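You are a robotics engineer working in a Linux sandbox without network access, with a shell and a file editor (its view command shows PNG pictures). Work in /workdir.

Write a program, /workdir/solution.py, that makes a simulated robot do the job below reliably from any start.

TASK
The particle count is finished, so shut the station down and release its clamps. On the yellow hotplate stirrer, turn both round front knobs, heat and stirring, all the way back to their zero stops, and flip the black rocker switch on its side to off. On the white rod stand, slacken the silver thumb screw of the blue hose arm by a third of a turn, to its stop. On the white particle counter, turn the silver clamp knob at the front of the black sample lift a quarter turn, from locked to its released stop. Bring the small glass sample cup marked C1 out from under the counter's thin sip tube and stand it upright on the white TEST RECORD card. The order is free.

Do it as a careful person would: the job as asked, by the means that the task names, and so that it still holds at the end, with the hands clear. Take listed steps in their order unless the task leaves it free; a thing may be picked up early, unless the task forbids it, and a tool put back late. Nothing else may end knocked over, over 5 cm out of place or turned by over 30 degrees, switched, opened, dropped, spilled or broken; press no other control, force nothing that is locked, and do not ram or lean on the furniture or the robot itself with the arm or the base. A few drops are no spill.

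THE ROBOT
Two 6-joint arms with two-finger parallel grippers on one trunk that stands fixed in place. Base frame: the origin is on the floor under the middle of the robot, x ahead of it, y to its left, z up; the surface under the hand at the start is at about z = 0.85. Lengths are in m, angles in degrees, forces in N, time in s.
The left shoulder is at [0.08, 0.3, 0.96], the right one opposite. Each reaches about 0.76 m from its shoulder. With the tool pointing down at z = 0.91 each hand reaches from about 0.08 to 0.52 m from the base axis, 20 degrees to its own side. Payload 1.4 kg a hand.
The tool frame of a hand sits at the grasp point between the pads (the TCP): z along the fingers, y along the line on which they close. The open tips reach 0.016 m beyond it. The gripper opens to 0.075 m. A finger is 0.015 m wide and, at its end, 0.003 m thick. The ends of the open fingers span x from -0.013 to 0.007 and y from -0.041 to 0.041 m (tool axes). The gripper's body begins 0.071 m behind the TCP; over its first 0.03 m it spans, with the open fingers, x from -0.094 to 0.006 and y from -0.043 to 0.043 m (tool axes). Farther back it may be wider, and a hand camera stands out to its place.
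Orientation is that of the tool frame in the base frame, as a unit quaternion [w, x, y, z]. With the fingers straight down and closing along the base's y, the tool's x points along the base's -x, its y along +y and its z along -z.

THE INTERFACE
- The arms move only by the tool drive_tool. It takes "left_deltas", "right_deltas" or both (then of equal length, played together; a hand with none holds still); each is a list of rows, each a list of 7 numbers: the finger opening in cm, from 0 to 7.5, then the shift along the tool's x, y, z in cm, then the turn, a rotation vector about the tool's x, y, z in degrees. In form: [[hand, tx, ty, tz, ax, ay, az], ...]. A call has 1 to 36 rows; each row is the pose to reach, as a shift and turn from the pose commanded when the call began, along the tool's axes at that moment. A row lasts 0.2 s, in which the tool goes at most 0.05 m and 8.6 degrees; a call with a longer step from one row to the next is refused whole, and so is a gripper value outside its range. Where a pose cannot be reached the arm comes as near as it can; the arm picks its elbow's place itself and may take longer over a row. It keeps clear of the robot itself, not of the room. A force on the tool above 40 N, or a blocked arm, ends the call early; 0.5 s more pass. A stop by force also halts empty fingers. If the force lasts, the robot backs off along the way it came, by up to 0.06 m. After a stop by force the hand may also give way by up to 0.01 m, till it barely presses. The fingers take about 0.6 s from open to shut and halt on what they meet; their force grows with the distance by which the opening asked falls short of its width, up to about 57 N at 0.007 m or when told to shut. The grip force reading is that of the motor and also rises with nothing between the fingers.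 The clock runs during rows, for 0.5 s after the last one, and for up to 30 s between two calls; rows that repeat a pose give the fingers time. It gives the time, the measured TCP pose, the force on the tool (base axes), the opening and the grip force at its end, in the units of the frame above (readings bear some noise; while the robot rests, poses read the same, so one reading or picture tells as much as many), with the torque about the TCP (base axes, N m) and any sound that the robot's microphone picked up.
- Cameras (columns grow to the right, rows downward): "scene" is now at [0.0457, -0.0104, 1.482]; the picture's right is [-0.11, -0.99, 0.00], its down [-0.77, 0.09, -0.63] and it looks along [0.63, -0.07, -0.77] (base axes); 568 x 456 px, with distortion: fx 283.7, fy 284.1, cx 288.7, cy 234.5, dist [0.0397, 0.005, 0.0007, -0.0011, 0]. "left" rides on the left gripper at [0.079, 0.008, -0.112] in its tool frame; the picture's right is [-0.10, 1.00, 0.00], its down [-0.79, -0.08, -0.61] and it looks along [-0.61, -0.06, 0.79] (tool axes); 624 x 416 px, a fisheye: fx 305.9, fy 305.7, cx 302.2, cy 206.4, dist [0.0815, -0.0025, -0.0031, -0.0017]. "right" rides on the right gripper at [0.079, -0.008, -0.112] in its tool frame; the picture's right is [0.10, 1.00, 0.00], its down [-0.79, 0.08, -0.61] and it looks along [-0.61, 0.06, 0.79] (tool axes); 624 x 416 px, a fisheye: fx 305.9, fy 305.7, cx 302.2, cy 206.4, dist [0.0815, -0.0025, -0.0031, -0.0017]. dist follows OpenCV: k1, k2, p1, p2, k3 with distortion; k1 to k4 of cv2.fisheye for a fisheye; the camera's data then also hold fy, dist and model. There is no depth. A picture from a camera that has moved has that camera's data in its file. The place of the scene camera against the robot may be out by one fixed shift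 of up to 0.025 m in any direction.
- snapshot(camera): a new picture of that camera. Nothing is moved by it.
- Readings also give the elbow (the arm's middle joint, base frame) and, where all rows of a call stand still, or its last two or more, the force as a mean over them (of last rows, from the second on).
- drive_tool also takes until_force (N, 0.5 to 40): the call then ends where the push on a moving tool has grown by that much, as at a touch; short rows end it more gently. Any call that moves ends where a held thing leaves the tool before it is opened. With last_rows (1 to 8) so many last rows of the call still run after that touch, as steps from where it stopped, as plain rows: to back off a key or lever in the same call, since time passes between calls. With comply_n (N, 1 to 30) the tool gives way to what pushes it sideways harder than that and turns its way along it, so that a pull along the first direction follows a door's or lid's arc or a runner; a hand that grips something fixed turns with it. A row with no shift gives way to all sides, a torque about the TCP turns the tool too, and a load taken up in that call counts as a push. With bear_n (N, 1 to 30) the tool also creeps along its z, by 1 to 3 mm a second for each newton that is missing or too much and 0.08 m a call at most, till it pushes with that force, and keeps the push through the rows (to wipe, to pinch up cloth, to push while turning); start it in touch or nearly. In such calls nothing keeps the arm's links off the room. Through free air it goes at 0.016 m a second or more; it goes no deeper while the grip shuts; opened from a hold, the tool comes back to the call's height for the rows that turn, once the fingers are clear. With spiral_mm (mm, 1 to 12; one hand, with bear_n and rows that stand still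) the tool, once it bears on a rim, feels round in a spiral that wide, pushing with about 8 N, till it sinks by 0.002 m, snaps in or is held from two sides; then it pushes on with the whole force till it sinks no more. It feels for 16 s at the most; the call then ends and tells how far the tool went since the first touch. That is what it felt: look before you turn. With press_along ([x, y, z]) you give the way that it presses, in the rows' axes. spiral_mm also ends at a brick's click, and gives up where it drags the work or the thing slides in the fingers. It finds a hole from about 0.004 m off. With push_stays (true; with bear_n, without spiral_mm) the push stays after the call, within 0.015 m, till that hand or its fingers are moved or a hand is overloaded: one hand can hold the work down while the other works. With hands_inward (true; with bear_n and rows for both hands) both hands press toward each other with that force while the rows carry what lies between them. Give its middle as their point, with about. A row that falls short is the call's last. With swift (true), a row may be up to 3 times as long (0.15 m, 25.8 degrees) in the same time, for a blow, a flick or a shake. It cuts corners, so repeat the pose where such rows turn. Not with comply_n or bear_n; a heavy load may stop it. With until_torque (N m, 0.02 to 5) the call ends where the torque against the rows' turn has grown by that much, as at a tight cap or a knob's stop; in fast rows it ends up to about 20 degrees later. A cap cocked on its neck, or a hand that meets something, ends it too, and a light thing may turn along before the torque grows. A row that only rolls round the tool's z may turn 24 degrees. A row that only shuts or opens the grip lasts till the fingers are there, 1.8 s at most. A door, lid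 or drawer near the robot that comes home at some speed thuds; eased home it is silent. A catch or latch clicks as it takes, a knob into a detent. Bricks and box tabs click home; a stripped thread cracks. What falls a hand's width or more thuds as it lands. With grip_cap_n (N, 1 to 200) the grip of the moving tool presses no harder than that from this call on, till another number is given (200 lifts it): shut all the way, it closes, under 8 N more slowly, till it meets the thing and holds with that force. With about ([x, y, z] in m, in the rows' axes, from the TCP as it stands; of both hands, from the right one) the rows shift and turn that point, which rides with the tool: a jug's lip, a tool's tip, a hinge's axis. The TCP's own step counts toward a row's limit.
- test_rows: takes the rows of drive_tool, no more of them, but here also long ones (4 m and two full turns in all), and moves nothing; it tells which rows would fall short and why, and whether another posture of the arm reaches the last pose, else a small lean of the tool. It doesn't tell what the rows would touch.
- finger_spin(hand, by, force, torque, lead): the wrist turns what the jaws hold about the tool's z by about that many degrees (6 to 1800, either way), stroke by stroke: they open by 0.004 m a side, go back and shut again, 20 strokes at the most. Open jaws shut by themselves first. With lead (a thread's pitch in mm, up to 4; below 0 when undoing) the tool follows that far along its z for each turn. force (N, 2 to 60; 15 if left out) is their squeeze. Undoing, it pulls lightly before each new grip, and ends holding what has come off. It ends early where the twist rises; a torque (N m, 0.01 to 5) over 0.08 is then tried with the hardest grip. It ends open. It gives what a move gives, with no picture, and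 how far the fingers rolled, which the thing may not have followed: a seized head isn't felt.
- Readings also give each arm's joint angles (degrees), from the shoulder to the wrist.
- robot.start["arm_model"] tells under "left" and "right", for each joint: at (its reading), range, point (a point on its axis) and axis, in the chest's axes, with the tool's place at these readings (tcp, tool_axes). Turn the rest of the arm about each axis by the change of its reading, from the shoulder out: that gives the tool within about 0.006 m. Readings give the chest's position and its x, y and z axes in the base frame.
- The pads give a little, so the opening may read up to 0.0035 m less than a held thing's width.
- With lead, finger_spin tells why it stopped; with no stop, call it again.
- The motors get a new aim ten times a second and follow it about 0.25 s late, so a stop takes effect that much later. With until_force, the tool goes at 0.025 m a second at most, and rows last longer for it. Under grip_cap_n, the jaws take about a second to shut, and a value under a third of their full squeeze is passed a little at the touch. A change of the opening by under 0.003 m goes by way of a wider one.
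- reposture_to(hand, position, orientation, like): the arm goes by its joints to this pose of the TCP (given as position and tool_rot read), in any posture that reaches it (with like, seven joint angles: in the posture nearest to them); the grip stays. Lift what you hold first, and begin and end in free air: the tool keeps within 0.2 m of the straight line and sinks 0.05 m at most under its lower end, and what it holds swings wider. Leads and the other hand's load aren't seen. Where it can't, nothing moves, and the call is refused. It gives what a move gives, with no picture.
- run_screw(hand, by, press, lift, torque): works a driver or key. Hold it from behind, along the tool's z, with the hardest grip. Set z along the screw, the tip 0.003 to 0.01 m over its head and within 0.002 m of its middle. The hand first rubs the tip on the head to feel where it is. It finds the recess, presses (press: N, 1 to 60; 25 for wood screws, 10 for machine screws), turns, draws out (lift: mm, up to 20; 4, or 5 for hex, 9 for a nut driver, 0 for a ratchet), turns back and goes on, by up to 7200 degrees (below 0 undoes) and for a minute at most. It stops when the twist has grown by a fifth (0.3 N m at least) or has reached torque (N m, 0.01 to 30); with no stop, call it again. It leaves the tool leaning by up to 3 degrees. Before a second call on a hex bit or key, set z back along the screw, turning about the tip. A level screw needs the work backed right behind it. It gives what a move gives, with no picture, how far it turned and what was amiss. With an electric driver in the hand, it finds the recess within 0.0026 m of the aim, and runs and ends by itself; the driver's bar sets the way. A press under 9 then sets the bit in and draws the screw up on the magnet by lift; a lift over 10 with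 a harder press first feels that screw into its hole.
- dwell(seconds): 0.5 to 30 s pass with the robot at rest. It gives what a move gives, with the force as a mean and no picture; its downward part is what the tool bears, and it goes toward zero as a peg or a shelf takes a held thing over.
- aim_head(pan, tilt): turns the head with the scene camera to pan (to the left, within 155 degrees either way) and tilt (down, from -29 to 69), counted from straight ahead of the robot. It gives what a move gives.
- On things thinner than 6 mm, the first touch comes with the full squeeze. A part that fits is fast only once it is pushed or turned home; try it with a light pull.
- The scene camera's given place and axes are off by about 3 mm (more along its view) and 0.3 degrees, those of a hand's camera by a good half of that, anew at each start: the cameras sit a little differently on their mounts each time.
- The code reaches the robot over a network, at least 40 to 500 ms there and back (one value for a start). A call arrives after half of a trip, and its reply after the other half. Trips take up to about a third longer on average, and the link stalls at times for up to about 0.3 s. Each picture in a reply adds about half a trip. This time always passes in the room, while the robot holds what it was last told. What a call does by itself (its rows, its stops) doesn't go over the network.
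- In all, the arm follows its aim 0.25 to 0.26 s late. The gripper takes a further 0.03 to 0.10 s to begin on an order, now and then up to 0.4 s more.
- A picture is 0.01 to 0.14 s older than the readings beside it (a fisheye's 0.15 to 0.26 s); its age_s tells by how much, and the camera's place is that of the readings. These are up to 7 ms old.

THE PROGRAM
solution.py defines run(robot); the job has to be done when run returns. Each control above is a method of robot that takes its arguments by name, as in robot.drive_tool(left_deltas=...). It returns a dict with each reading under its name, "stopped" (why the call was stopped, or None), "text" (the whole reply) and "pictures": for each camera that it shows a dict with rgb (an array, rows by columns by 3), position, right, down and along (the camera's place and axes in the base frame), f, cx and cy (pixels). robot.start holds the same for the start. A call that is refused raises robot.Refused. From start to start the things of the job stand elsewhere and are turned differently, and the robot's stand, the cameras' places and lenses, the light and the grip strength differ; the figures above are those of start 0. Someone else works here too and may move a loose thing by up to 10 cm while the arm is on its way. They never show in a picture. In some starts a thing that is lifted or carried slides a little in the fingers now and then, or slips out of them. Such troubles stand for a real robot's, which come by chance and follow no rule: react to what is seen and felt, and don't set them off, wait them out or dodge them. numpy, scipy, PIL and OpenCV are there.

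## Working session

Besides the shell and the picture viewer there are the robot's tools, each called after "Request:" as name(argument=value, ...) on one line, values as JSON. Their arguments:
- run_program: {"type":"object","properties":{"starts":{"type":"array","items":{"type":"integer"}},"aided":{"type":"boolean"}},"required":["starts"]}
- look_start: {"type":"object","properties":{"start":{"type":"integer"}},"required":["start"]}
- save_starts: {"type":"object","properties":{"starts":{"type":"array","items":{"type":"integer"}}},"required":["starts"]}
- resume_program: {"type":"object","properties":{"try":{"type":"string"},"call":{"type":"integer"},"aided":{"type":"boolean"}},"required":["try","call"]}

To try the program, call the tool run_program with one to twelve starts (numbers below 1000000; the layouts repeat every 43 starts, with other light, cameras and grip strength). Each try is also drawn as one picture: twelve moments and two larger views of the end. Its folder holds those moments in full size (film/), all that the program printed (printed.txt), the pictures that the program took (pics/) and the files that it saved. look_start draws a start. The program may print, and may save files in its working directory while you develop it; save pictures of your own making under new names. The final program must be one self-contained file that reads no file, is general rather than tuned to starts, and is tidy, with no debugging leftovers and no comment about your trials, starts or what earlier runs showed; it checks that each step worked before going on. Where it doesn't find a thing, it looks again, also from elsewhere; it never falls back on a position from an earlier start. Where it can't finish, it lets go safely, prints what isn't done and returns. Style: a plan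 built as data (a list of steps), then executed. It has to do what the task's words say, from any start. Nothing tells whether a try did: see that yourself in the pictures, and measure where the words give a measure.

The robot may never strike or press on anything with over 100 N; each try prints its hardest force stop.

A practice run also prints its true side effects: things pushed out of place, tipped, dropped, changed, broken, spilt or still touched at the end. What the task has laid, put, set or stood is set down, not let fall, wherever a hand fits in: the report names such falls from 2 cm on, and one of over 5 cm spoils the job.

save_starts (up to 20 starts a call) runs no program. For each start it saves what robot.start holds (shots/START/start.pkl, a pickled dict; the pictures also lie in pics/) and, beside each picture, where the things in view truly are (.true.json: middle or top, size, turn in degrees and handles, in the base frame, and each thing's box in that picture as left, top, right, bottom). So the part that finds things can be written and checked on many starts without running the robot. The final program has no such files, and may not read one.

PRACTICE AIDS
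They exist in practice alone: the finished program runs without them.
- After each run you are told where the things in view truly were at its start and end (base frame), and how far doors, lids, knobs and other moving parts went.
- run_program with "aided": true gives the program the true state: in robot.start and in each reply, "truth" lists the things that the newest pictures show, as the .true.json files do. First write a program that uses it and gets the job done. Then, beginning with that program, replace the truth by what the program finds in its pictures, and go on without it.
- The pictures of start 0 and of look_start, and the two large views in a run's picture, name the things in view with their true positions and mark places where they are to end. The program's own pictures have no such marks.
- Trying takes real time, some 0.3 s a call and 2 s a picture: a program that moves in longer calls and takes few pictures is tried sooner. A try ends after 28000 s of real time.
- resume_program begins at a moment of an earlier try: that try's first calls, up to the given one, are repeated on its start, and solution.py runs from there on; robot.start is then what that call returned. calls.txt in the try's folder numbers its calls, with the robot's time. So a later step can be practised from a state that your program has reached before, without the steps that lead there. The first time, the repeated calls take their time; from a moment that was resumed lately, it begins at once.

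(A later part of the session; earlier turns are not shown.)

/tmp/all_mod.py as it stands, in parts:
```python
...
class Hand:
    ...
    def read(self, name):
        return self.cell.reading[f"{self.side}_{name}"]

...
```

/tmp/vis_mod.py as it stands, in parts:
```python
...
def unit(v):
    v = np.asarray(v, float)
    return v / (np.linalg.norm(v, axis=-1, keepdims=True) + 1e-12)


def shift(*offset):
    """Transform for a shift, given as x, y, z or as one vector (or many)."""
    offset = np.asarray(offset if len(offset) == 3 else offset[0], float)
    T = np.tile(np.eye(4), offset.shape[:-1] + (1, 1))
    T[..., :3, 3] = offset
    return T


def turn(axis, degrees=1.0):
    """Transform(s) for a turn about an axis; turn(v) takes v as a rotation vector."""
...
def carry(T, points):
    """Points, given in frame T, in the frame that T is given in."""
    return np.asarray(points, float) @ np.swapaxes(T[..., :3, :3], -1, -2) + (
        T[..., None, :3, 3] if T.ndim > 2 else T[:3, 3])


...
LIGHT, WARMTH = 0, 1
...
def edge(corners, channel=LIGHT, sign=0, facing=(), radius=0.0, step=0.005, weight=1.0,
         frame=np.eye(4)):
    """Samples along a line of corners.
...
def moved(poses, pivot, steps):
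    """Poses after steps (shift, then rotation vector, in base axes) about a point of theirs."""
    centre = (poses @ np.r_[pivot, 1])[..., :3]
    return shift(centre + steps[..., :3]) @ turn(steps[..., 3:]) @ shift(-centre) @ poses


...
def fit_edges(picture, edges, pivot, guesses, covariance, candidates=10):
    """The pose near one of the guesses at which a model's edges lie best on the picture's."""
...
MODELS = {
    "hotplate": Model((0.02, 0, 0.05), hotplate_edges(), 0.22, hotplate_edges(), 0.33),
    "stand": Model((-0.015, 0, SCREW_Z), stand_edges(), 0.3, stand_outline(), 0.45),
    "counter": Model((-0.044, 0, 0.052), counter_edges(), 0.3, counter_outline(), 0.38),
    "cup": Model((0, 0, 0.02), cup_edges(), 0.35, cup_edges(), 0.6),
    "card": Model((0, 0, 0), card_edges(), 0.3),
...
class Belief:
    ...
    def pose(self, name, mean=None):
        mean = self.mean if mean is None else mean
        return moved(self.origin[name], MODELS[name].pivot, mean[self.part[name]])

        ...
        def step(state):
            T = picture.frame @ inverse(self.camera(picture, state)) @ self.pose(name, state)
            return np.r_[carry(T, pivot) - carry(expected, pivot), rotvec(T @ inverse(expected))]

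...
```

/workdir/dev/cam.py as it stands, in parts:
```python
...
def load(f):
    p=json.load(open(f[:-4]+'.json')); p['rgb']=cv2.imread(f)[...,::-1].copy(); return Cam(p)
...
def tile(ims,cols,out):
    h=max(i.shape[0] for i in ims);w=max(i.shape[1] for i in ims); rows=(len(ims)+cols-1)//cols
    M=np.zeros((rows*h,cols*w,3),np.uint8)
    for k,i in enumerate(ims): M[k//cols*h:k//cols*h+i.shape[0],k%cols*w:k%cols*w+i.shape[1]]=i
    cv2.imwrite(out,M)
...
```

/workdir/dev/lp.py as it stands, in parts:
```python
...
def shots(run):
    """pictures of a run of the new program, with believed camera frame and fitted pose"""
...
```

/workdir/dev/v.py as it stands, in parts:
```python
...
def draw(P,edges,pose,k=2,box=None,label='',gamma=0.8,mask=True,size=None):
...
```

```bash
cd /workdir && for r in runs/0{28,29,30,31,32,33,34,35,37}_*; do printf "%s: " ${r#runs/}; grep -E "RES (tap|displays_lit|plan_press)|FIT .* hotplate (BAD)" $r/printed.txt | awk '{ if ($2=="FIT") printf "BAD "; else if ($3=="plan_press") printf "[%s %s %s %s] ", $4,$5,$6,$7; else if ($3=="tap") printf "%s ", substr($4,1,1) substr($4,index($4,"(")); else printf "lit=%s ", $4 }' | sed 's/(None)//g'; echo; done; cat src/b_arm.py
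```

```text
028_start216: [right [ 0.95 -0.21] BAD T(5.7) F(6.3) T(-10.2) T(-8.9) T(-10.4) lit=False 
028_start220: [left [ 0.87 -0.45] BAD T(7.6) T(5.3) T(-13.0) T(-13.0) lit=False 
028_start223: [left [ 0.76 -0.53] [left [ 0.74 -0.52] F(2.7) T(-7.2) F(-12.4) F(-12.8) F(-12.1) F(-12.5) F(-12.4) F(-10.6) lit=False 
028_start224: [left [ 0.74 -0.52] BAD T(-13.0) T(-13.0) T(-13.0) T(-13.0) lit=False 
028_start231: [left [ 0.74 -0.52] F(-12.1) F(-13.0) F(-13.0) T(-13.0) F(-13.0) F(-13.0) T(-13.0) lit=False 
028_start237: [left [ 0.87 -0.45] BAD T(12.0) T(-0.8) T(-13.0) T(-13.0) lit=False 
028_start239: [left [ 0.76 -0.49] F(-13.0) T(-13.0) T(-12.9) T(-12.9) T(-13.0) lit=False 
028_start246: [left [ 0.74 -0.52] BAD T(-13.0) T(-13.0) F(-13.0) T(-13.0) T(-13.0) lit=False 
029_start259: [right [ 0.95 -0.21] BAD T(12.2) T(-7.3) F(-8.6) T(-10.8) F(-6.9) T(-9.9) lit=False 
029_start261: [left [ 0.74 -0.52] T(-13.0) T(-13.0) T(-13.0) T(-13.0) lit=False 
029_start266: [left [ 0.76 -0.53] [left [ 0.74 -0.52] F(4.4) F(-7.8) T(-13.0) T(-13.0) F(-13.0) T(-13.0) lit=False 
029_start274: [left [ 0.74 -0.52] T(9.2) F(-12.3) T(-13.0) F(-12.4) T(-13.0) F(-13.0) T(-13.0) lit=False 
029_start275: [left [ 0.74 -0.52] T(-13.0) T(-13.0) T(-8.3) T(-9.3) lit=False 
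029_start280: [left [ 0.88 -0.41] BAD T(-13.0) F(-13.0) T(-13.0) T(-13.0) T(-13.0) lit=False 
029_start284: [left [ 0.74 -0.52] T(-13.0) T(-13.0) T(-13.0) T(-13.0) lit=False 
029_start296: [left [ 0.74 -0.52] T(-13.0) T(-13.0) T(-13.0) T(-13.0) lit=False 
030_start275: [left [ 0.74 -0.52] T(-13.0) T(-13.0) F(-13.0) T(-13.0) T(-13.0) lit=False 
030_start301: [left [ 0.74 -0.52] T(-13.0) T(-13.0) T(-13.0) T(-13.0) lit=False 
030_start302: [right [ 0.95 -0.21] BAD T(12.4) T(-2.3) T(-10.8) T(-10.6) lit=False 
030_start305: [left [ 0.74 -0.52] T(-13.0) T(-13.0) T(-13.0) T(-13.0) lit=False 
030_start309: [left [ 0.74 -0.52] [left [ 0.74 -0.52] T(-2.3) F(-11.1) F(-13.0) T(-13.0) T(-13.0) lit=False 
030_start311: [left [ 0.85 -0.49] BAD T(-13.0) T(-13.0) T(-13.0) T(-13.0) lit=False 
030_start312: [left [ 0.74 -0.52] T(-13.0) T(-13.0) T(-13.0) T(-13.0) lit=False 
030_start335: [left [ 0.87 -0.45] BAD T(-5.1) T(-13.0) T(-13.0) T(-13.0) lit=False 
031_start1000: [left [ 0.74 -0.52] T T T T lit=False 
031_start1001: [left [ 0.88 -0.41] BAD T T T T lit=False 
031_start1002: [left [ 0.79 -0.5] T T T T lit=False 
031_start1003: [left [ 0.86 -0.45] BAD T T T F T lit=False 
031_start1004: [left [ 0.74 -0.52] T T T T lit=False 
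031_start1005: [left [ 0.74 -0.52] T T T F T lit=False 
031_start1006: [left [ 0.74 -0.52] T T F T F F lit=False 
031_start1007: [left [ 0.74 -0.52] BAD T T T T lit=False 
031_start1008: [left [ 0.81 -0.52] T T F T T lit=False 
031_start1009: [left [ 0.87 -0.45] BAD T T T F F lit=False 
031_start1010: [left [ 0.87 -0.45] BAD T T T T lit=False 
031_start1011: [left [ 0.87 -0.45] BAD T T F T T lit=False 
032_start344: 
032_start345: 
032_start346: 
032_start347: 
032_start349: 
032_start352: 
033_start1001: [left [ 0.88 -0.41] BAD T(-13.0) T(-13.0) T(-13.0) T(-13.0) lit=False 
033_start1012: [left [ 0.74 -0.52] T(-13.0) T(-13.0) T(-13.0) T(-13.0) lit=False 
033_start1014: [left [ 0.85 -0.49] BAD T(8.4) T(-13.0) T(-13.0) T(-13.0) lit=False 
033_start1017: [left [ 0.87 -0.45] BAD T(-13.0) T(-13.0) T(-13.0) T(-13.0) lit=False 
033_start1018: [left [ 0.88 -0.41] BAD T(-13.0) T(-13.0) T(-13.0) T(-13.0) lit=False 
033_start1021: [left [ 0.74 -0.52] T(-13.0) T(-13.0) T(-13.0) T(-13.0) lit=False 
033_start1022: BAD [left [ 0.87 -0.45] BAD T(12.8) T(8.4) T(-13.0) T(-13.0) lit=False 
033_start134: [left [ 0.88 -0.41] BAD T(0.1) T(-13.0) T(-13.0) T(-13.0) lit=False 
034_start1014: [left [ 0.85 -0.49] BAD T(1.5) T(-13.0) T(-13.0) T(-13.0) lit=False 
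034_start134: [left [ 0.88 -0.41] BAD T(6.0) T(-13.0) T(-13.0) T(-13.0) lit=False 
035_start379: 
035_start380: 
035_start383: 
035_start385: 
035_start386: 
035_start393: 
037_start2151: [right [ 0.93 -0.29] [right [ 0.94 -0.21] BAD T(13.0) T(13.0) T(9.8) T(-9.6) lit=False 
037_start388: [right [ 0.92 -0.33] [right [ 0.94 -0.25] BAD T(13.0) T(13.0) F(13.0) T(11.3) F(11.3) F(9.8) lit=True [right [ 0.94 -0.21] BAD F(4.8) F(-6.2) T(-9.8) T(-10.7) T(-11.4) lit=False 
037_start44: [right [ 0.93 -0.29] [right [ 0.95 -0.21] BAD T(13.0) T(6.8) F(13.0) F(-12.1) F(-13.0) F(-13.0) lit=False 
# ---------------------------------------------------------------- arm model

UPPER_ARM, FOREARM, WRIST_LINK, FOREARM_BEND = 0.264, 0.2522, 0.074, 13.76
WRIST_TO_TCP = np.array([0.044, 0.0, 0.1657])
ARM_BASE = {"left": np.array([0.06, 0.3, 0.96]), "right": np.array([0.06, -0.3, 0.96])}
SHOULDER_OFFSET = 0.02
JOINT_LOW = np.array([-120.0, -60.0, 20.0, -85.0, -84.0, -115.0])
JOINT_HIGH = np.array([120.0, 110.0, 168.0, 85.0, 84.0, 115.0])
FULL_OPENING = 0.075
TIP_Z = 0.015
AMPLE_GAP = 0.07
# Sections of a finger in the tool frame: z, least x, greatest x, thickness.
FINGER = [(0.014, -0.007, 0.007, 0.0036), (0.007, -0.012, 0.007, 0.0045),
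          (0.0, -0.017, 0.007, 0.0056), (-0.008, -0.023, 0.008, 0.007),
          (-0.017, -0.029, 0.009, 0.009), (-0.028, -0.038, 0.01, 0.0125),
          (-0.042, -0.052, 0.012, 0.017), (-0.057, -0.09, 0.016, 0.021)]


class Arm:
    """The geometry of one arm.

    `errors` tells how the real arm differs from what its motors report: shift and
    tilt of its base, an offset for each joint, and shift and tilt of the hand.
    """

    def __init__(self, side, errors=np.zeros(18)):
        self.base = shift(ARM_BASE[side] + errors[:3]) @ turn(errors[3:6])
        self.offsets = np.array(errors[6:12])
        self.tip = shift(WRIST_TO_TCP + errors[12:15]) @ turn(errors[15:])

    def frames(self, q):
        """Frames of the upper arm's end, the forearm, the wrist and the tool for joint angles q."""
        q = np.asarray(q, float) + self.offsets
        shoulder = self.base @ turn(Z, q[..., 0]) @ shift(SHOULDER_OFFSET, 0, 0)
        elbow = shoulder @ turn(Y, q[..., 1]) @ shift(0, 0, UPPER_ARM)
        forearm = elbow @ turn(Y, q[..., 2] - FOREARM_BEND)
        wrist = forearm @ shift(0, 0, FOREARM) @ turn(Y, q[..., 3] + FOREARM_BEND) @ shift(0, 0, WRIST_LINK)
        return elbow, forearm, wrist, wrist @ turn(X, q[..., 4]) @ turn(Z, q[..., 5]) @ self.tip

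    def tool(self, q):
        return self.frames(q)[-1]

    def joints(self, T):
        """Elbow-up joint angles for tool poses; a pose out of reach gets a straight elbow."""
        T = inverse(self.base) @ np.asarray(T) @ inverse(self.tip)
        wrist = T[..., :3, 3]
        yaw = np.degrees(np.arctan2(wrist[..., 1], wrist[..., 0]))
        local = turn(Z, -yaw) @ T
        sway = np.degrees(np.arcsin(np.clip(-local[..., 1, 2], -1, 1)))
        pitch = wrap(np.degrees(np.arctan2(local[..., 0, 2], local[..., 2, 2])) - 120) + 120
        roll = np.degrees(np.arctan2(local[..., 1, 0], local[..., 1, 1]))
        out = (np.hypot(wrist[..., 0], wrist[..., 1]) - SHOULDER_OFFSET
               - WRIST_LINK * np.sin(np.radians(pitch)))
        up = wrist[..., 2] - WRIST_LINK * np.cos(np.radians(pitch))
        cosine = (out ** 2 + up ** 2 - UPPER_ARM ** 2 - FOREARM ** 2) / (2 * UPPER_ARM * FOREARM)
        bend = np.arccos(np.clip(cosine, -1, 1))
        shoulder = np.degrees(np.arctan2(out, up) - np.arctan2(
            FOREARM * np.sin(bend), UPPER_ARM + FOREARM * np.cos(bend)))
        elbow = np.degrees(bend) + FOREARM_BEND
        return np.stack([yaw, shoulder, elbow, pitch - shoulder - elbow, sway, roll], -1) - self.offsets

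    def balls(self, q, opening):
        """Centres (postures, balls, 3) and radii of the balls that cover the whole arm."""
        elbow, forearm, wrist, tool = self.frames(np.reshape(q, (-1, 6)))
        hand = hand_balls(opening)
        centres = [carry(tool, hand[:, :3]), carry(wrist, [(-0.055, 0, 0), (-0.04, 0, -0.055)]),
                   carry(forearm, [(-0.05 * np.sin(np.pi * min(t * 1.6, 1 - t / 2)), 0, t * FOREARM)
                                   for t in np.linspace(0, 1, 6)]),
                   carry(elbow, [(0, 0, -t * UPPER_ARM) for t in (0.25, 0.5, 0.75)])]
        return np.concatenate(centres, 1), np.r_[hand[:, 3], 0.047, 0.05, np.full(9, 0.055)]

    def clearance(self, q, opening, solids):
        """For each posture, the gap between the arm and the nearest solid, up to AMPLE_GAP."""
        centres, radii = self.balls(q, opening)
        middles = (centres.max(0) + centres.min(0)) / 2
        spreads = np.linalg.norm(centres - middles, axis=-1).max(0) + radii
        gaps = np.full(len(centres), AMPLE_GAP)
        for solid in solids:
            near = solid.distance(middles) - spreads < AMPLE_GAP
            if near.any():
                gaps = np.minimum(gaps, (solid.distance(centres[:, near]) - radii[near]).min(-1))
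        return gaps


def joint_room(q):
    """Degrees to the nearest joint limit; below zero where the pose is out of range."""
    return np.minimum(q - JOINT_LOW, JOINT_HIGH - q).min(-1)


def hand_balls(opening):
    """Balls (x, y, z, radius) that fill the hand, in the tool frame."""
    balls = [(x, sign * (opening / 2 + thickness / 2), z, thickness / 2)
             for z, back, front, thickness in FINGER for sign in (-1, 1)
             for x in np.linspace(back + thickness / 2, front - thickness / 2, 3)]
    balls += [(x, y, -0.08, 0.015) for x in (-0.081, -0.044, -0.007) for y in (-0.03, 0, 0.03)]
    balls += [(-0.044, 0, z, 0.036) for z in (-0.11, -0.14, -0.17)]
    balls += [(-0.082, 0, -0.11, 0.018), (0.01, 0, -0.12, 0.012), (0.045, 0, -0.12, 0.012),
              (0.087, 0, -0.122, 0.021)]
    return np.array(balls)


@dataclass
class Solid:
    """A box about the origin of its frame, widened in x and y by a radius."""
    name: str
    frame: np.ndarray
    half: np.ndarray
    radius: float = 0.0

    def placed(self, T):
        return Solid(self.name, T @ self.frame, self.half, self.radius)

    def distance(self, points):
        d = np.abs((points - self.frame[:3, 3]) @ self.frame[:3, :3]) - self.half
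        flat = (np.hypot(np.maximum(d[..., 0], 0), np.maximum(d[..., 1], 0))
                + np.minimum(np.maximum(d[..., 0], d[..., 1]), 0) - self.radius)
        return (np.hypot(np.maximum(flat, 0), np.maximum(d[..., 2], 0))
                + np.minimum(np.maximum(flat, d[..., 2]), 0))


def box(name, xs, ys, zs, radius=0.0, frame=np.eye(4)):
    low, high = np.array([xs, ys, zs], float).T
    return Solid(name, frame @ shift((low + high) / 2), (high - low) / 2, radius)


def post(name, x, y, zs, radius, frame=np.eye(4)):
    return box(name, (x, x), (y, y), zs, radius, frame)
```

```bash
cd /workdir && cat src/d1_fit.py; cat dev/lp.py dev/v.py | head -90
```

```text
# ---------------------------------------------------------------- fitting edge models to pictures

LIGHT, WARMTH = 0, 1
DIRECTIONS = 16
EDGE = np.dtype([("point", float, 3), ("along", float, 3), ("facing", float, (2, 3)),
                 ("radius", float), ("channel", int), ("sign", int), ("weight", float)])


def edge(corners, channel=LIGHT, sign=0, facing=(), radius=0.0, step=0.005, weight=1.0,
         frame=np.eye(4)):
    """Samples along a line of corners.

    `sign` tells whether the channel is higher (1) or lower (-1) on its left, or either (0).
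    It shows only from the side of each `facing` direction. With a radius, it is the
    right-hand outline of a rod along that line.
    """
    corners = carry(frame, corners)
    lengths = np.r_[0, np.cumsum(np.linalg.norm(np.diff(corners, axis=0), axis=1))]
    count = max(round(lengths[-1] / step), 1)
    marks = (np.arange(count) + 0.5) * lengths[-1] / count
    samples = np.zeros(count, EDGE)
    samples["point"] = np.transpose([np.interp(marks, lengths, axis) for axis in corners.T])
    samples["along"] = unit(np.diff(corners, axis=0))[np.searchsorted(lengths, marks) - 1]
    samples["facing"][:, :len(facing)] = unit(np.reshape(facing, (-1, 3))) @ frame[:3, :3].T
    for name, value in dict(radius=radius, channel=channel, sign=sign, weight=weight).items():
        samples[name] = value
    return samples


def rod(corners, radius, *arguments, **options):
    """Both outlines of a rod, or of a thin line; their left is the inside."""
    return np.r_[edge(corners, *arguments, radius=radius, **options),
                 edge(corners[::-1], *arguments, radius=radius, **options)]


def ring(radius, z=0.0, start=0.0, end=360.0):
    """Corners of an anticlockwise arc about the z axis; the radius may vary along it."""
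    angles = np.radians(np.linspace(start, end, 121))
    return np.c_[radius * np.cos(angles), radius * np.sin(angles), np.full(121, z)]


def rectangle(xs, ys, z=0.0):
    return [(xs[i], ys[j], z) for i, j in ((0, 0), (1, 0), (1, 1), (0, 1), (0, 0))]


class Picture:
    """A camera picture with its lens and its edges; `free` marks where no arm is in the way.

    `frame` is the camera's pose: first as reported, later as it is believed to be.
    """

    def __init__(self, camera, data):
        axes = Rotation.from_matrix(np.c_[data["right"], data["down"], data["along"]])
        self.camera = camera
        self.frame = self.reported = shift(data["position"]) @ turn(axes.as_rotvec(degrees=True))
        self.focal = float(data["f"]), float(data["fy"])
        self.centre = float(data["cx"]), float(data["cy"])
        self.fisheye = data["model"] == "fisheye"
        self.lens = [float(k) for k in data["dist"][:4 if self.fisheye else 2]]
        self.slack = 4 if self.fisheye else 2
        self.rgb = np.asarray(data["rgb"], np.float32)
        self.size = np.array(self.rgb.shape[1::-1])
        total = self.rgb.sum(-1)
        self.channels = [np.sqrt(total / 3 + 20),
                         4 * (self.rgb[..., 0] - self.rgb[..., 2]) / (total + 60)]
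        self.slopes = np.array([
            [cv2.Sobel(cv2.GaussianBlur(channel, (0, 0), 0.7), -1, *order, scale=1 / 8)
             for order in ((1, 0), (0, 1))] for channel in self.channels])
        self.free = np.pad(np.ones(self.size[::-1] - 6, np.uint8), 3)
        self.joints = self.mount = None

    def ride_on(self, tool, joints, opening):
        """Note the hand that carries the camera, and hide its fingers."""
        self.joints, self.mount = joints, inverse(tool) @ self.frame
        parts = [[(x, sign * (opening / 2 + y), z) for z, back, front, thickness in FINGER
                  for x in (back, front) for y in (0, thickness)]
                 + [(0.016, sign * (opening / 2 + 0.025), -0.068)] for sign in (-1, 1)]
        parts.append(list(product((0.01, -0.01), (-0.048, 0, 0.048), (-0.066, -0.11))))
        for part in parts:
            outline = cv2.convexHull(self.project(carry(tool, part)).astype(np.int32))
            cv2.fillConvexPoly(self.free, outline, 0)
        self.free = cv2.erode(self.free, np.ones((9, 9), np.uint8))

    def hide_balls(self, centres, radii):
        depths = carry(inverse(self.frame), centres)[:, 2]
        for pixel, depth, radius in zip(self.project(centres), depths, radii):
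            if depth > 0.1:
                cv2.circle(self.free, tuple(map(int, pixel)), int(self.focal[0] * radius / depth), 0, -1)

    def through_lens(self, points):
        """Pixels of points given in the camera's frame."""
        x, y, z = np.moveaxis(points, -1, 0)
        out = np.sqrt(x * x + y * y) + 1e-9
        ideal = np.arctan2(out, z) if self.fisheye else out / np.maximum(z, 0.01)
        squared, bend = np.minimum(ideal, 1.6) ** 2, 0
        for k in self.lens[::-1]:
            bend = (bend + k) * squared
        scale = ideal * (1 + bend) / out
        return np.stack([x * scale * self.focal[0] + self.centre[0],
                         y * scale * self.focal[1] + self.centre[1]], -1)

    def project(self, points):
        return self.through_lens(carry(inverse(self.frame), points))

    def at_height(self, pixels, z):
        """The points at height z that lie behind these pixels of the head camera."""
        flat = (np.asarray(pixels, float) - self.centre) / self.focal
        straight = flat
        for _ in range(5):
            squared = (straight ** 2).sum(-1, keepdims=True)
            straight = flat / (1 + squared * (self.lens[0] + squared * self.lens[1]))
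        rays = np.c_[straight, np.ones(len(straight))] @ self.frame[:3, :3].T
        return self.frame[:3, 3] + rays * (z - self.frame[2, 3]) / rays[:, 2:]

    def cells(self, pixels):
        """Flat indices of the nearest pixels; those outside the picture land on its border."""
        u, v = (np.clip(pixels[..., k] + 0.5, 0, int(self.size[k]) - 1).astype(np.int32) for k in (0, 1))
        return v * self.size[0] + u

    def shows(self, pixels):
        return self.free.ravel()[self.cells(pixels)] > 0

    def sample(self, image, pixels):
        return map_coordinates(image, [pixels[..., 1], pixels[..., 0]], order=1, mode="nearest")

    def trace(self, edges, poses):
        """For each pose: the edge points in the camera's frame, their left in the picture,
        and whether they face the camera."""
        T = inverse(self.frame) @ poses
        sight = edges["point"] - inverse(T)[..., None, :3, 3]
        distance = np.linalg.norm(sight, axis=-1, keepdims=True)
        right = np.cross(sight, edges["along"])
        off_axis = np.linalg.norm(right, axis=-1, keepdims=True)
        radius = edges["radius"][:, None]
        radius = np.hypot(radius, (radius > 0) * distance * 0.8 / self.focal[0])
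        points = edges["point"] + right * radius / np.sqrt(
            np.maximum(off_axis ** 2 - radius ** 2, 1e-6))
        ahead = carry(T, points + 0.001 * edges["along"])
        points = carry(T, points)
        left = unit(self.through_lens(ahead) - self.through_lens(points))[..., ::-1] * [1, -1]
        facing = np.einsum("...nj,nkj->...nk", sight / distance, edges["facing"])
        seen = ((facing <= -0.08 * np.abs(edges["facing"]).max(-1)).all(-1)
                & (off_axis > 0.25 * distance)[..., 0])
        return points, left, seen

    @cached_property
    def nearby_edges(self):
        """By channel, signedness and direction: how much more of an edge lies near each
        pixel than lies about there anyway."""
        def above_chance(near):
            return 100 * self.free * (cv2.GaussianBlur(near, (0, 0), self.slack / 2)
                                      - 0.8 * cv2.blur(near, (10 * self.slack + 1,) * 2))

        disc = cv2.getStructuringElement(cv2.MORPH_ELLIPSE, (2 * self.slack - 1,) * 2)
        maps = np.zeros((2, 2, DIRECTIONS, *self.free.shape), np.int8)
        for channel, (du, dv) in enumerate(self.slopes):
            for k in range(DIRECTIONS // 2):
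                cos, sin = np.float32([f(2 * np.pi * k / DIRECTIONS) for f in (np.cos, np.sin)])
                across, aslant = du * cos + dv * sin, dv * cos - du * sin
                up, down = (cv2.dilate(edge_strength(sign * across, aslant) * self.free, disc)
                            for sign in (1, -1))
                maps[channel, 0, k::DIRECTIONS // 2] = above_chance(np.maximum(up, down))
                maps[channel, 1, k::DIRECTIONS // 2] = above_chance(up), above_chance(down)
        return maps.ravel()

    def rough_scores(self, edges, pose, pivot, steps):
        """How well the edges fit, to within a few pixels, after each small step from a pose."""
        points, left, seen = self.trace(edges, pose)
        edges, points, left = edges[seen], points[seen], left[seen]
        angle = np.arctan2(left[:, 1], left[:, 0]) + np.pi * (edges["sign"] < 0)
        plane = ((2 * edges["channel"] + (edges["sign"] != 0)) * DIRECTIONS
                 + np.round(angle / (2 * np.pi) * DIRECTIONS).astype(int) % DIRECTIONS)
        axes = self.frame[:3, None, :3]
        levers = points - carry(inverse(self.frame) @ pose, pivot)
        basis = np.float32([points, *(axes + 0 * points), *np.radians(np.cross(axes, levers))])
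        return np.concatenate([
            self.nearby_edges[plane * self.free.size + self.cells(self.through_lens(
                np.tensordot(np.float32(np.c_[np.ones(len(some)), some]), basis, 1)))] @ edges["weight"]
            for some in np.array_split(steps, len(steps) // 200 + 1)]) / 100

    def match(self, edges, poses, reach):
        """Search across each edge: its place and left, the best edge's offset and strength,
        and the weight of those in view."""
        points, left, seen = self.trace(edges, poses)
        pixels = self.through_lens(points)
        steps = np.arange(-reach - 0.5, reach + 0.6, 0.5)
        probes = pixels[..., None, :] + steps[:, None] * left[..., None, :]
        channel = np.broadcast_to(edges["channel"][:, None], probes.shape[:-1])
        slope = np.stack([map_coordinates(slopes, [channel, probes[..., 1], probes[..., 0]], order=1)
                          for slopes in self.slopes.swapaxes(0, 1)], -1)
        across = (slope * left[..., None, :]).sum(-1)
        aslant = (slope * (left[..., ::-1] * [1, -1])[..., None, :]).sum(-1)
        sign = edges["sign"][:, None]
        across = np.where(sign == 0, np.abs(across), sign * across)
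        before, here, after = across[..., :-2], across[..., 1:-1], across[..., 2:]
        strength = edge_strength(here, aslant[..., 1:-1]) * ((here >= before) & (here > after))
        offset = steps[1:-1] + 0.25 * (after - before) / np.maximum(2 * here - before - after, 1e-6)
        best = np.argmax(strength * np.maximum(here, 0) ** 0.25
                         * np.exp(-0.5 * (steps[1:-1] / reach * 1.3) ** 2), -1)[..., None]
        offset, strength = (np.take_along_axis(a, best, -1)[..., 0] for a in (offset, strength))
        return (pixels, left, np.clip(offset, -reach, reach), strength,
                edges["weight"] * seen * self.shows(pixels))


def edge_strength(across, aslant):
    """From 0 to 1: how clearly a slope runs across an edge."""
    across = np.maximum(across, 0) ** 2
    return across / (across + 6 * aslant ** 2 + 0.02)


@dataclass
class Fit:
    """A fitted pose as a step from a guess. `support` is the weight of the edges that were
    found where they should be, and `share` their part of all those in view."""
    guess: np.ndarray
    step: np.ndarray
    covariance: np.ndarray
    share: float
    support: float


def moved(poses, pivot, steps):
    """Poses after steps (shift, then rotation vector, in base axes) about a point of theirs."""
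    centre = (poses @ np.r_[pivot, 1])[..., :3]
    return shift(centre + steps[..., :3]) @ turn(steps[..., 3:]) @ shift(-centre) @ poses


def likely_steps(covariance, pace):
    """A grid of the shifts that a covariance allows, each with the turns that may go with it."""
    variances, axes = np.linalg.eigh(covariance[:3, :3])
    reach = 3.2 * np.sqrt(variances) + pace
    shifts = np.transpose(grid(*[pace * np.arange(-(r // pace), r // pace + 1) for r in reach]))
    shifts = shifts[np.linalg.norm(shifts / reach, axis=1) <= 1.05] @ axes.T
    gain = covariance[3:, :3] @ inverse(covariance[:3, :3] + pace ** 2 * np.eye(3))
    variances, axes = np.linalg.eigh(covariance[3:, 3:] - gain @ covariance[:3, 3:])
    twists = [0 * X] + [sign * 1.2 * np.sqrt(variance) * axis for sign in (-1, 1)
                        for variance, axis in zip(variances, axes.T) if variance > 4]
    return np.concatenate([np.c_[shifts, shifts @ gain.T + twist] for twist in twists])


def fit_edges(picture, edges, pivot, guesses, covariance, candidates=10):
    """The pose near one of the guesses at which a model's edges lie best on the picture's."""
    guesses = np.reshape(guesses, (-1, 4, 4))
    stiffness = inverse(covariance)

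    def surprise(steps):
        return np.einsum("ki,ij,kj->k", steps, stiffness, steps)

    distance = np.linalg.norm(carry(guesses, [pivot])[:, 0] - picture.frame[:3, 3], axis=-1)
    pace = 1.4 * picture.slack * np.median(distance) / picture.focal[0]
    tried = likely_steps(covariance, pace)
    sparse = edges[::len(edges) // (200 if len(guesses) < 100 else 60) + 1]
    scores = np.array([picture.rough_scores(sparse, guess, pivot, tried) for guess in guesses])
    scores -= 0.3 * np.log1p(surprise(tried))
    origins, steps = [], []
    for _ in range(candidates):
        g, k = np.unravel_index(np.argmax(scores), scores.shape)
        origins.append(guesses[g])
        steps.append(tried[k])
        scores[g, np.linalg.norm(tried[:, :3] - tried[k, :3], axis=1) < 1.8 * pace] = -np.inf
    origins, steps = np.array([*origins, origins[0]]), np.array([*steps, np.zeros(6)])

    nudges = np.diag(np.r_[[1e-4] * 3, [0.02] * 3])
    for reach in np.maximum(picture.slack * np.array([2, 1.5, 1.5, 1, 1, 0.75, 0.5, 0.5]), 1.5):
        pixels, left, offset, strength, weight = picture.match(edges, moved(origins, pivot, steps), reach)
        nudged = moved(origins[:, None], pivot, steps[:, None] + nudges)
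        change = picture.through_lens(picture.trace(edges, nudged)[0]) - pixels[:, None]
        jacobian = (change * left[:, None]).sum(-1) / nudges.diagonal()[:, None]
        prior = stiffness / np.maximum(surprise(steps) / 16, 1)[:, None, None]
        update = np.zeros_like(steps)
        for _ in range(4):
            miss = offset - np.einsum("kin,ki->kn", jacobian, update)
            trust = 0.3 * weight * strength / (1 + (miss / (0.35 * reach)) ** 2) ** 2 / (reach / 2) ** 2
            weighted = jacobian * trust[:, None]
            information = weighted @ jacobian.transpose(0, 2, 1)
            update = np.linalg.solve(information + prior,
                                     weighted @ offset[..., None] - prior @ steps[..., None])[..., 0]
        steps = steps + update
    support, weight = agreement(picture, edges, moved(origins, pivot, steps))
    best = np.argmax(support - 0.2 * weight - 8 * np.log1p(surprise(steps) / 16))
    return Fit(origins[best], steps[best], inverse(information[best] + stiffness),
               support[best] / max(weight[best], 1), support[best])


def agreement(picture, edges, poses):
    """The weight of the edges found where they should be, and of all those in view."""
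    _, _, offset, strength, weight = picture.match(edges, poses, 2.0)
    return (weight * strength * np.exp(-0.5 * offset ** 2)).sum(-1), weight.sum(-1)


from v import *
def shots(run):
    """pictures of a run of the new program, with believed camera frame and fitted pose"""
    L=pickle.load(open(run+'/log.pkl','rb')); out={}; T={}
    files=sorted(f for f in glob.glob(run+'/pics/*.png') if not os.path.basename(f).startswith('000'))
    k=0
    for e in L:
        if e['kind']=='fit': out[e['n']].fits.append(e); continue
        for t in e['out'].get('truth') or []: T[t['name']]=t
        if e['kind']=='snapshot':
            cam=e['kw']['camera']
            while not files[k].endswith(cam+'.png'): k+=1
            f=files[k]; k+=1
            P=Picture(cam,data(f))
            if cam!='scene':
                h=H(e['reading'],cam); P.ride_on(h.pose,Arm(cam).joints(h.pose),h.opening)
            P.fits=[]; P.truth=dict(T); P.file=f; P.n=e['n']; out[e['n']]=P
    return out
def show(P,i=-1,half=None,size=None,k=1,dots=True,point=None):
    f=P.fits[i]; P.frame=f['frame']; m=MODELS[f['name']]; P.pivot=point or m.pivot
    E=m.near if P.fisheye else m.far
    return draw(P,E if dots else None,f['pose'],k=k,box=half,size=size,label='%d %s %.2f'%(P.n,f['name'],f['share']),mask=False)
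import sys,os,time,types,json,pickle,glob
sys.path.insert(0,'/workdir/dev')
src=''.join(open('/workdir/src/'+f).read() for f in sorted(os.listdir('/workdir/src')) if f[0] in 'abcd' and f.endswith('.py'))
open('/tmp/vis_mod.py','w').write(src); sys.path.insert(0,'/tmp')
from vis_mod import *
from ds import items
np.set_printoptions(precision=4,suppress=True,linewidth=190)
class H:
    def __init__(s,r,side):
        w,x,y,z=r[side+'_tool_rot']; s.pose=shift(r[side+'_position'])@turn(Rotation.from_quat([x,y,z,w]).as_rotvec(degrees=True)); s.opening=r[side+'_opening']; s.side=side
def data(f):
    p=json.load(open(f[:-4]+'.json')); p['rgb']=cv2.imread(f)[...,::-1].copy(); return p
def pic(it):
    h=H(it['e']['reading'],it['camera']) if it['camera']!='scene' else None
    P=Picture(it['camera'],data(it['file']))
    if h: P.ride_on(h.pose,Arm(h.side).joints(h.pose),h.opening)
    P.hand=h; P.file=it['file']; return P
def find(run,name):
    return [it for it in items('runs/'+run) if name in it['file']][0]
def draw(P,edges,pose,k=2,box=None,label='',gamma=0.8,mask=True,size=None):
    px,left,off,st,w=P.match(edges,pose,2.0) if edges is not None else (np.zeros((0,2)),)*5
    if box is None: box=(0,0,*P.size)
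    elif isinstance(box,(int,float)):
        c=P.project(carry(pose,[P.pivot]))[0]; box=(int(c[0]-box),int(c[1]-box),int(c[0]+box),int(c[1]+box))
    u0,v0,u1,v1=box
    if size: k=size/(u1-u0)
    M=np.array([[k,0,-k*u0+(k-1)/2],[0,k,-k*v0+(k-1)/2]],float)
    im=(255*(P.rgb[...,::-1]/255.)**gamma).astype(np.uint8)
    if mask:
        b=cv2.morphologyEx(P.free,cv2.MORPH_GRADIENT,np.ones((2,2),np.uint8))>0; im[b]=(255,0,255)
    im=cv2.warpAffine(im,M,(int(round((u1-u0)*k)),int(round((v1-v0)*k))),flags=cv2.INTER_CUBIC)
    for p,o,s,ww in zip(px,off,st,w):
        if ww>0:
            good=s*np.exp(-.5*o*o)>0.4
            cv2.circle(im,tuple(int(a) for a in np.round((M[:,:2]@p+M[:,2])*4)),5 if k>1.2 else 3,(0,200,0) if good else (0,0,255),-1,cv2.LINE_AA,2)
    cv2.putText(im,label,(3,12),0,0.42,(255,255,255),3); cv2.putText(im,label,(3,12),0,0.42,(200,0,0),1)
    return im
def tile(ims,cols,out='view/a.png'):
    h=max(i.shape[0] for i in ims);w=max(i.shape[1] for i in ims); rows=(len(ims)+cols-1)//cols
    M=np.zeros((rows*h,cols*w,3),np.uint8)
    for k,i in enumerate(ims): M[k//cols*h:k//cols*h+i.shape[0],k%cols*w:k%cols*w+i.shape[1]]=i
    cv2.imwrite(out,M)
def plan(P,T,xs,ys,px=0.00025,g=0.01,gamma=0.7):
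    "orthographic picture of the plane z=0 of T: x to the right, y up"
    x,y=np.meshgrid(np.arange(xs[0],xs[1],px),np.arange(ys[1],ys[0],-px))
    uv=P.project(carry(T,np.stack([x,y,0*x],-1))).astype(np.float32)
    im=cv2.remap((255*(P.rgb[...,::-1]/255.)**gamma).astype(np.uint8),uv[...,0],uv[...,1],cv2.INTER_CUBIC)
    if g:
        for gx in np.arange(np.ceil(xs[0]/g),xs[1]/g)*g:
            i=int(round((gx-xs[0])/px)); cv2.putText(im,'%d'%round(gx*1000),(i-9,10),0,0.33,(0,0,255),1)
            for gy in np.arange(np.ceil(ys[0]/g),ys[1]/g)*g:
                j=int(round((ys[1]-gy)/px)); cv2.drawMarker(im,(i,j),(255,0,0),cv2.MARKER_CROSS,4,1)
        for gy in np.arange(np.ceil(ys[0]/g),ys[1]/g)*g:
            j=int(round((ys[1]-gy)/px)); cv2.putText(im,'%d'%round(gy*1000),(0,j+4),0,0.33,(0,0,255),1)
    return im
```

```bash
cd /workdir && cat > dev/t15.py <<'E'
from lp import *
def standoffs(run):
    S=shots('runs/'+run)
    L=pickle.load(open('runs/'+run+'/log.pkl','rb'))
    ns=[e['n'] for e in L if e['kind']=='snapshot' and e['where'].endswith('press_switch>picture')]
    return [S[n] for n in ns]
if __name__=='__main__':
    ims=[]
    for run in ('030_start301','028_start223','033_start1001','033_start1022','028_start237','028_start220','037_start2151','037_start388','037_start44'):
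        P=standoffs(run)[0]; f=P.fits[0]; P.frame=f['frame']; pose=np.reshape(f['guesses'],(4,4))
        P.pivot=(0.127,0.105,0.052)
        im=draw(P,MODELS['hotplate'].near,pose,box=85,size=400,label=run+' %.2f %.0f'%(f['share'],f['support']),mask=False)
        ims.append(im)
    tile(ims,3)
E
python dev/t15.py
```

```text
(no output)
```

View /workdir/view/a.png

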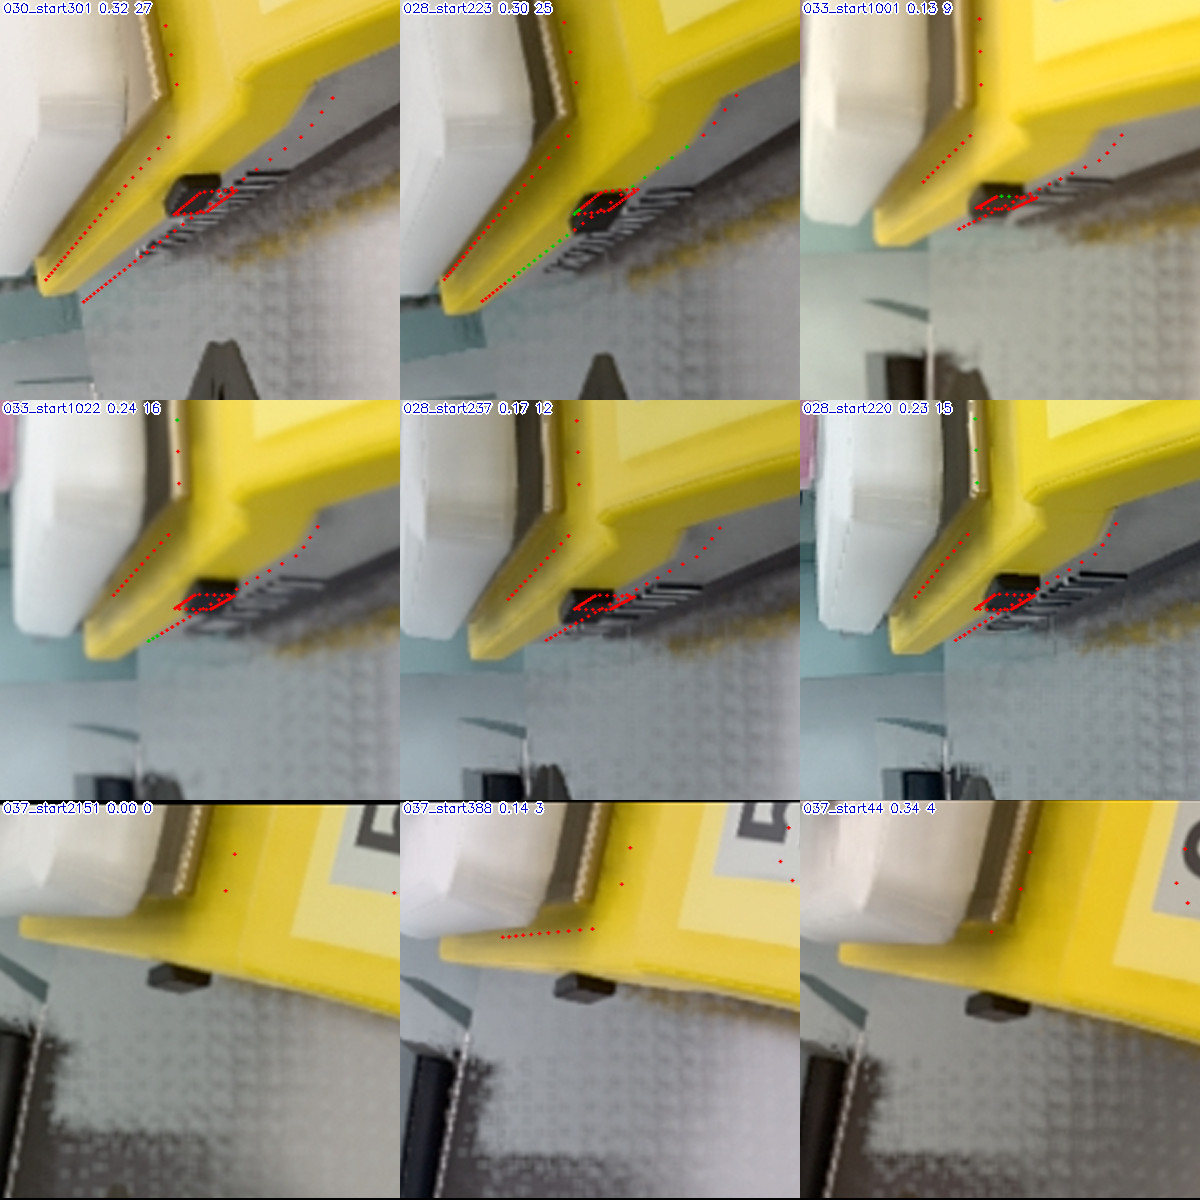

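```bash
cd /workdir && cat > dev/t16.py <<'E'
from t15 import *
import re
PIV=np.array([0.128,0.104,0.052])
def rocker_edges(angle,face=0.005,hl=0.0107,hh=0.0052,wall=0.0995):
    T=shift(PIV)@turn(Z,angle)
    out=[]
    ends=[carry(T,(x,face,0)) for x in (-hl,hl)]
    n=T[:3,1]; a=T[:3,0]
    feet=[e-n*(e[1]-wall)/n[1] for e in ends]
    up=hh*Z
    # top face, anticlockwise from above: foot0, foot1, end1, end0
    f0,f1,e0,e1=feet[0],feet[1],ends[0],ends[1]
    k=dict(channel=LIGHT,sign=-1,step=0.0012)
    return np.r_[
      edge([f0+up,f1+up],facing=[Z,Y],**k), edge([f1+up,e1+up],facing=[Z,-a],**k), edge([e1+up,e0+up],facing=[Z,-n],**k), edge([e0+up,f0+up],facing=[Z,a],**k),
      edge([f0-up,f0+up],facing=[-a,Y],**k), edge([e0+up,e0-up],facing=[-a,-n],**k), edge([e0-up,f0-up],facing=[-a,Z],**k),
      edge([e1+up,e1-up],facing=[n,-a],**k), edge([e1-up,e0-up],facing=[n,Z],**k)]
if __name__=='__main__':
    ims=[]
    runs=sorted(os.path.basename(r) for r in glob.glob('runs/0*') if r[5:8] in ('028','029','030','033','034','037'))
    for run in runs:
        txt=open('runs/'+run+'/printed.txt').read()
        taps=re.findall(r'RES tap (\w)\w+\(([-\d.]+)\)',txt)
        P=standoffs(run)[0]; f=P.fits[0]; P.frame=f['frame']; pose=np.reshape(f['guesses'],(4,4))
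        E=rocker_edges(13); P.pivot=tuple(PIV)
        sight=unit(carry(pose,PIV)-P.frame[:3,3])
        C=np.zeros((6,6)); C[:3,:3]=0.004**2*(np.eye(3)-np.outer(sight,sight))+1e-8*np.eye(3); C[3:,3:]=0.01*np.eye(3)
        g=fit_edges(P,E,P.pivot,pose,C)
        s=1000*g.step[:3]@pose[:3,:3]; sh=sight@pose[:3,:3]
        full=(carry(f['pose'],PIV)-carry(pose,PIV))@pose[:3,:3]*1000
        print(run,'ok ' if f['ok'] else 'BAD','sight',np.round(sh,2),'step',np.round(s,1),'x at same z %.1f'%(s[0]-s[2]*sh[0]/sh[2]),'full',np.round(full,1) if f['ok'] else '','%.2f %.0f'%(g.share,g.support),' '.join(b for a,b in taps[:5]))
        ims.append(draw(P,E,moved(pose,P.pivot,g.step),box=24,size=168,label=run[:3]+run[9:],mask=False))
    tile(ims,7)
E
python dev/t16.py
```

```text
028_start216 BAD sight [ 0.92  0.   -0.38] step [ 0.3 -1.9  0.7] x at same z 2.0 full  0.48 21 5.7 6.3 -10.2 -8.9 -10.4
028_start220 BAD sight [ 0.94 -0.19 -0.28] step [ 0.  -0.2  0.2] x at same z 0.8 full  0.36 25 7.6 5.3 -13.0 -13.0
028_start223 ok  sight [ 0.88 -0.24 -0.41] step [ 0.3 -0.5  0.9] x at same z 2.1 full [0.6 0.6 0.4] 0.31 22 2.7 -7.2 -12.4 -12.8 -12.1
028_start224 BAD sight [ 0.88 -0.24 -0.42] step [-0.  -0.1 -0. ] x at same z -0.0 full  0.32 22 -13.0 -13.0 -13.0 -13.0
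028_start231 ok  sight [ 0.88 -0.24 -0.4 ] step [-1.8 -2.2 -2.6] x at same z -7.5 full [-1.4 -0.  -0. ] 0.27 19 -12.1 -13.0 -13.0 -13.0 -13.0
028_start237 BAD sight [ 0.94 -0.18 -0.29] step [-0.5 -2.2 -0.4] x at same z -1.9 full  0.29 20 12.0 -0.8 -13.0 -13.0
028_start239 ok  sight [ 0.88 -0.22 -0.41] step [-0.4 -1.1 -0.2] x at same z -0.8 full [ 2.2 -3.   1.9] 0.28 20 -13.0 -13.0 -12.9 -12.9 -13.0
028_start246 BAD sight [ 0.88 -0.24 -0.4 ] step [1.7 4.2 1.2] x at same z 4.2 full  0.34 24 -13.0 -13.0 -13.0 -13.0 -13.0
029_start259 BAD sight [ 0.92  0.01 -0.39] step [0.1 1.  0.2] x at same z 0.5 full  0.48 21 12.2 -7.3 -8.6 -10.8 -6.9
029_start261 ok  sight [ 0.88 -0.24 -0.42] step [-0.3 -0.9 -0. ] x at same z -0.4 full [ 0.7 -0.2  2.4] 0.33 23 -13.0 -13.0 -13.0 -13.0
029_start266 ok  sight [ 0.88 -0.24 -0.41] step [-0.7 -0.6 -1.1] x at same z -3.1 full [-0.3  0.5 -0.9] 0.31 22 4.4 -7.8 -13.0 -13.0 -13.0
029_start274 ok  sight [ 0.88 -0.24 -0.42] step [1.1 3.  0.6] x at same z 2.3 full [-0.8  0.7 -0.5] 0.29 20 9.2 -12.3 -13.0 -12.4 -13.0
029_start275 ok  sight [ 0.88 -0.24 -0.41] step [-0.6  0.8 -1.8] x at same z -4.5 full [ 0.2 -1.6  0.6] 0.25 17 -13.0 -13.0 -8.3 -9.3
029_start280 BAD sight [ 0.94 -0.14 -0.32] step [-1.6 -0.1 -4.6] x at same z -15.3 full  0.33 23 -13.0 -13.0 -13.0 -13.0 -13.0
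029_start284 ok  sight [ 0.88 -0.24 -0.41] step [1.1 3.6 0.2] x at same z 1.6 full [-0.7 -0.1 -1.3] 0.29 21 -13.0 -13.0 -13.0 -13.0
029_start296 ok  sight [ 0.88 -0.22 -0.41] step [1.2 1.1 1.9] x at same z 5.3 full [ 0.5 -1.6  1.2] 0.31 22 -13.0 -13.0 -13.0 -13.0
030_start275 ok  sight [ 0.88 -0.24 -0.41] step [-0.6  1.1 -1.9] x at same z -4.6 full [ 0.3 -1.4  0.4] 0.26 18 -13.0 -13.0 -13.0 -13.0 -13.0
030_start301 ok  sight [ 0.88 -0.24 -0.4 ] step [ 1.1 -0.3  2.5] x at same z 6.6 full [ 2.6 -3.6  3.3] 0.31 22 -13.0 -13.0 -13.0 -13.0
030_start302 BAD sight [ 0.92  0.   -0.39] step [0.8 3.2 1.8] x at same z 5.1 full  0.53 23 12.4 -2.3 -10.8 -10.6
030_start305 ok  sight [ 0.88 -0.23 -0.41] step [0.6 1.1 0.6] x at same z 1.9 full [-0.3 -0.   1.4] 0.32 22 -13.0 -13.0 -13.0 -13.0
030_start309 ok  sight [ 0.88 -0.24 -0.41] step [-0.5  1.1 -1.6] x at same z -3.9 full [ 0.8 -1.7 -0.8] 0.26 18 -2.3 -11.1 -13.0 -13.0 -13.0
030_start311 BAD sight [ 0.93 -0.22 -0.29] step [-1.4 -1.7 -3.1] x at same z -11.4 full  0.34 24 -13.0 -13.0 -13.0 -13.0
030_start312 ok  sight [ 0.89 -0.23 -0.4 ] step [-0.1 -1.5  0.7] x at same z 1.6 full [ 1.9 -3.4  0.5] 0.23 16 -13.0 -13.0 -13.0 -13.0
030_start335 BAD sight [ 0.94 -0.17 -0.29] step [-0.3 -1.4 -0.2] x at same z -1.0 full  0.32 23 -5.1 -13.0 -13.0 -13.0
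033_start1001 BAD sight [ 0.95 -0.15 -0.28] step [0.6 1.6 1.1] x at same z 4.2 full  0.25 18 -13.0 -13.0 -13.0 -13.0
033_start1012 ok  sight [ 0.88 -0.23 -0.41] step [-0.9 -2.2 -0.6] x at same z -2.2 full [ 0.8 -2.3  2.6] 0.23 16 -13.0 -13.0 -13.0 -13.0
033_start1014 BAD sight [ 0.93 -0.21 -0.29] step [ 0.1 -0.9  0.9] x at same z 2.9 full  0.25 17 8.4 -13.0 -13.0 -13.0
033_start1017 BAD sight [ 0.94 -0.18 -0.3 ] step [ 0.4  3.2 -0.7] x at same z -1.9 full  0.33 23 -13.0 -13.0 -13.0 -13.0
033_start1018 BAD sight [ 0.94 -0.14 -0.3 ] step [-0.3  1.2 -1.5] x at same z -5.0 full  0.38 27 -13.0 -13.0 -13.0 -13.0
033_start1021 ok  sight [ 0.87 -0.24 -0.42] step [0.7 2.6 0. ] x at same z 0.8 full [ 0.5 -0.2  1.5] 0.30 21 -13.0 -13.0 -13.0 -13.0
033_start1022 BAD sight [ 0.94 -0.18 -0.28] step [-0.4  0.9 -1.8] x at same z -6.3 full  0.30 21 12.8 8.4 -13.0 -13.0
033_start134 BAD sight [ 0.95 -0.14 -0.29] step [-1.   1.  -3.9] x at same z -13.5 full  0.29 21 0.1 -13.0 -13.0 -13.0
034_start1014 BAD sight [ 0.93 -0.21 -0.3 ] step [ 0.  -1.1  0.8] x at same z 2.7 full  0.23 16 1.5 -13.0 -13.0 -13.0
034_start134 BAD sight [ 0.95 -0.15 -0.27] step [0.3 1.  0.5] x at same z 2.0 full  0.34 24 6.0 -13.0 -13.0 -13.0
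037_start2151 BAD sight [ 0.91  0.   -0.41] step [-0.3  0.1 -0.7] x at same z -1.8 full  0.08 4 13.0 13.0 9.8 -9.6
037_start388 BAD sight [ 0.92 -0.04 -0.38] step [ 1.5 -4.3  4. ] x at same z 11.2 full  0.31 22 13.0 13.0 13.0 11.3 11.3
037_start44 BAD sight [ 0.92 -0.   -0.38] step [-0.  -0.1 -0. ] x at same z -0.0 full  0.54 23 13.0 6.8 13.0 -12.1 -13.0
```

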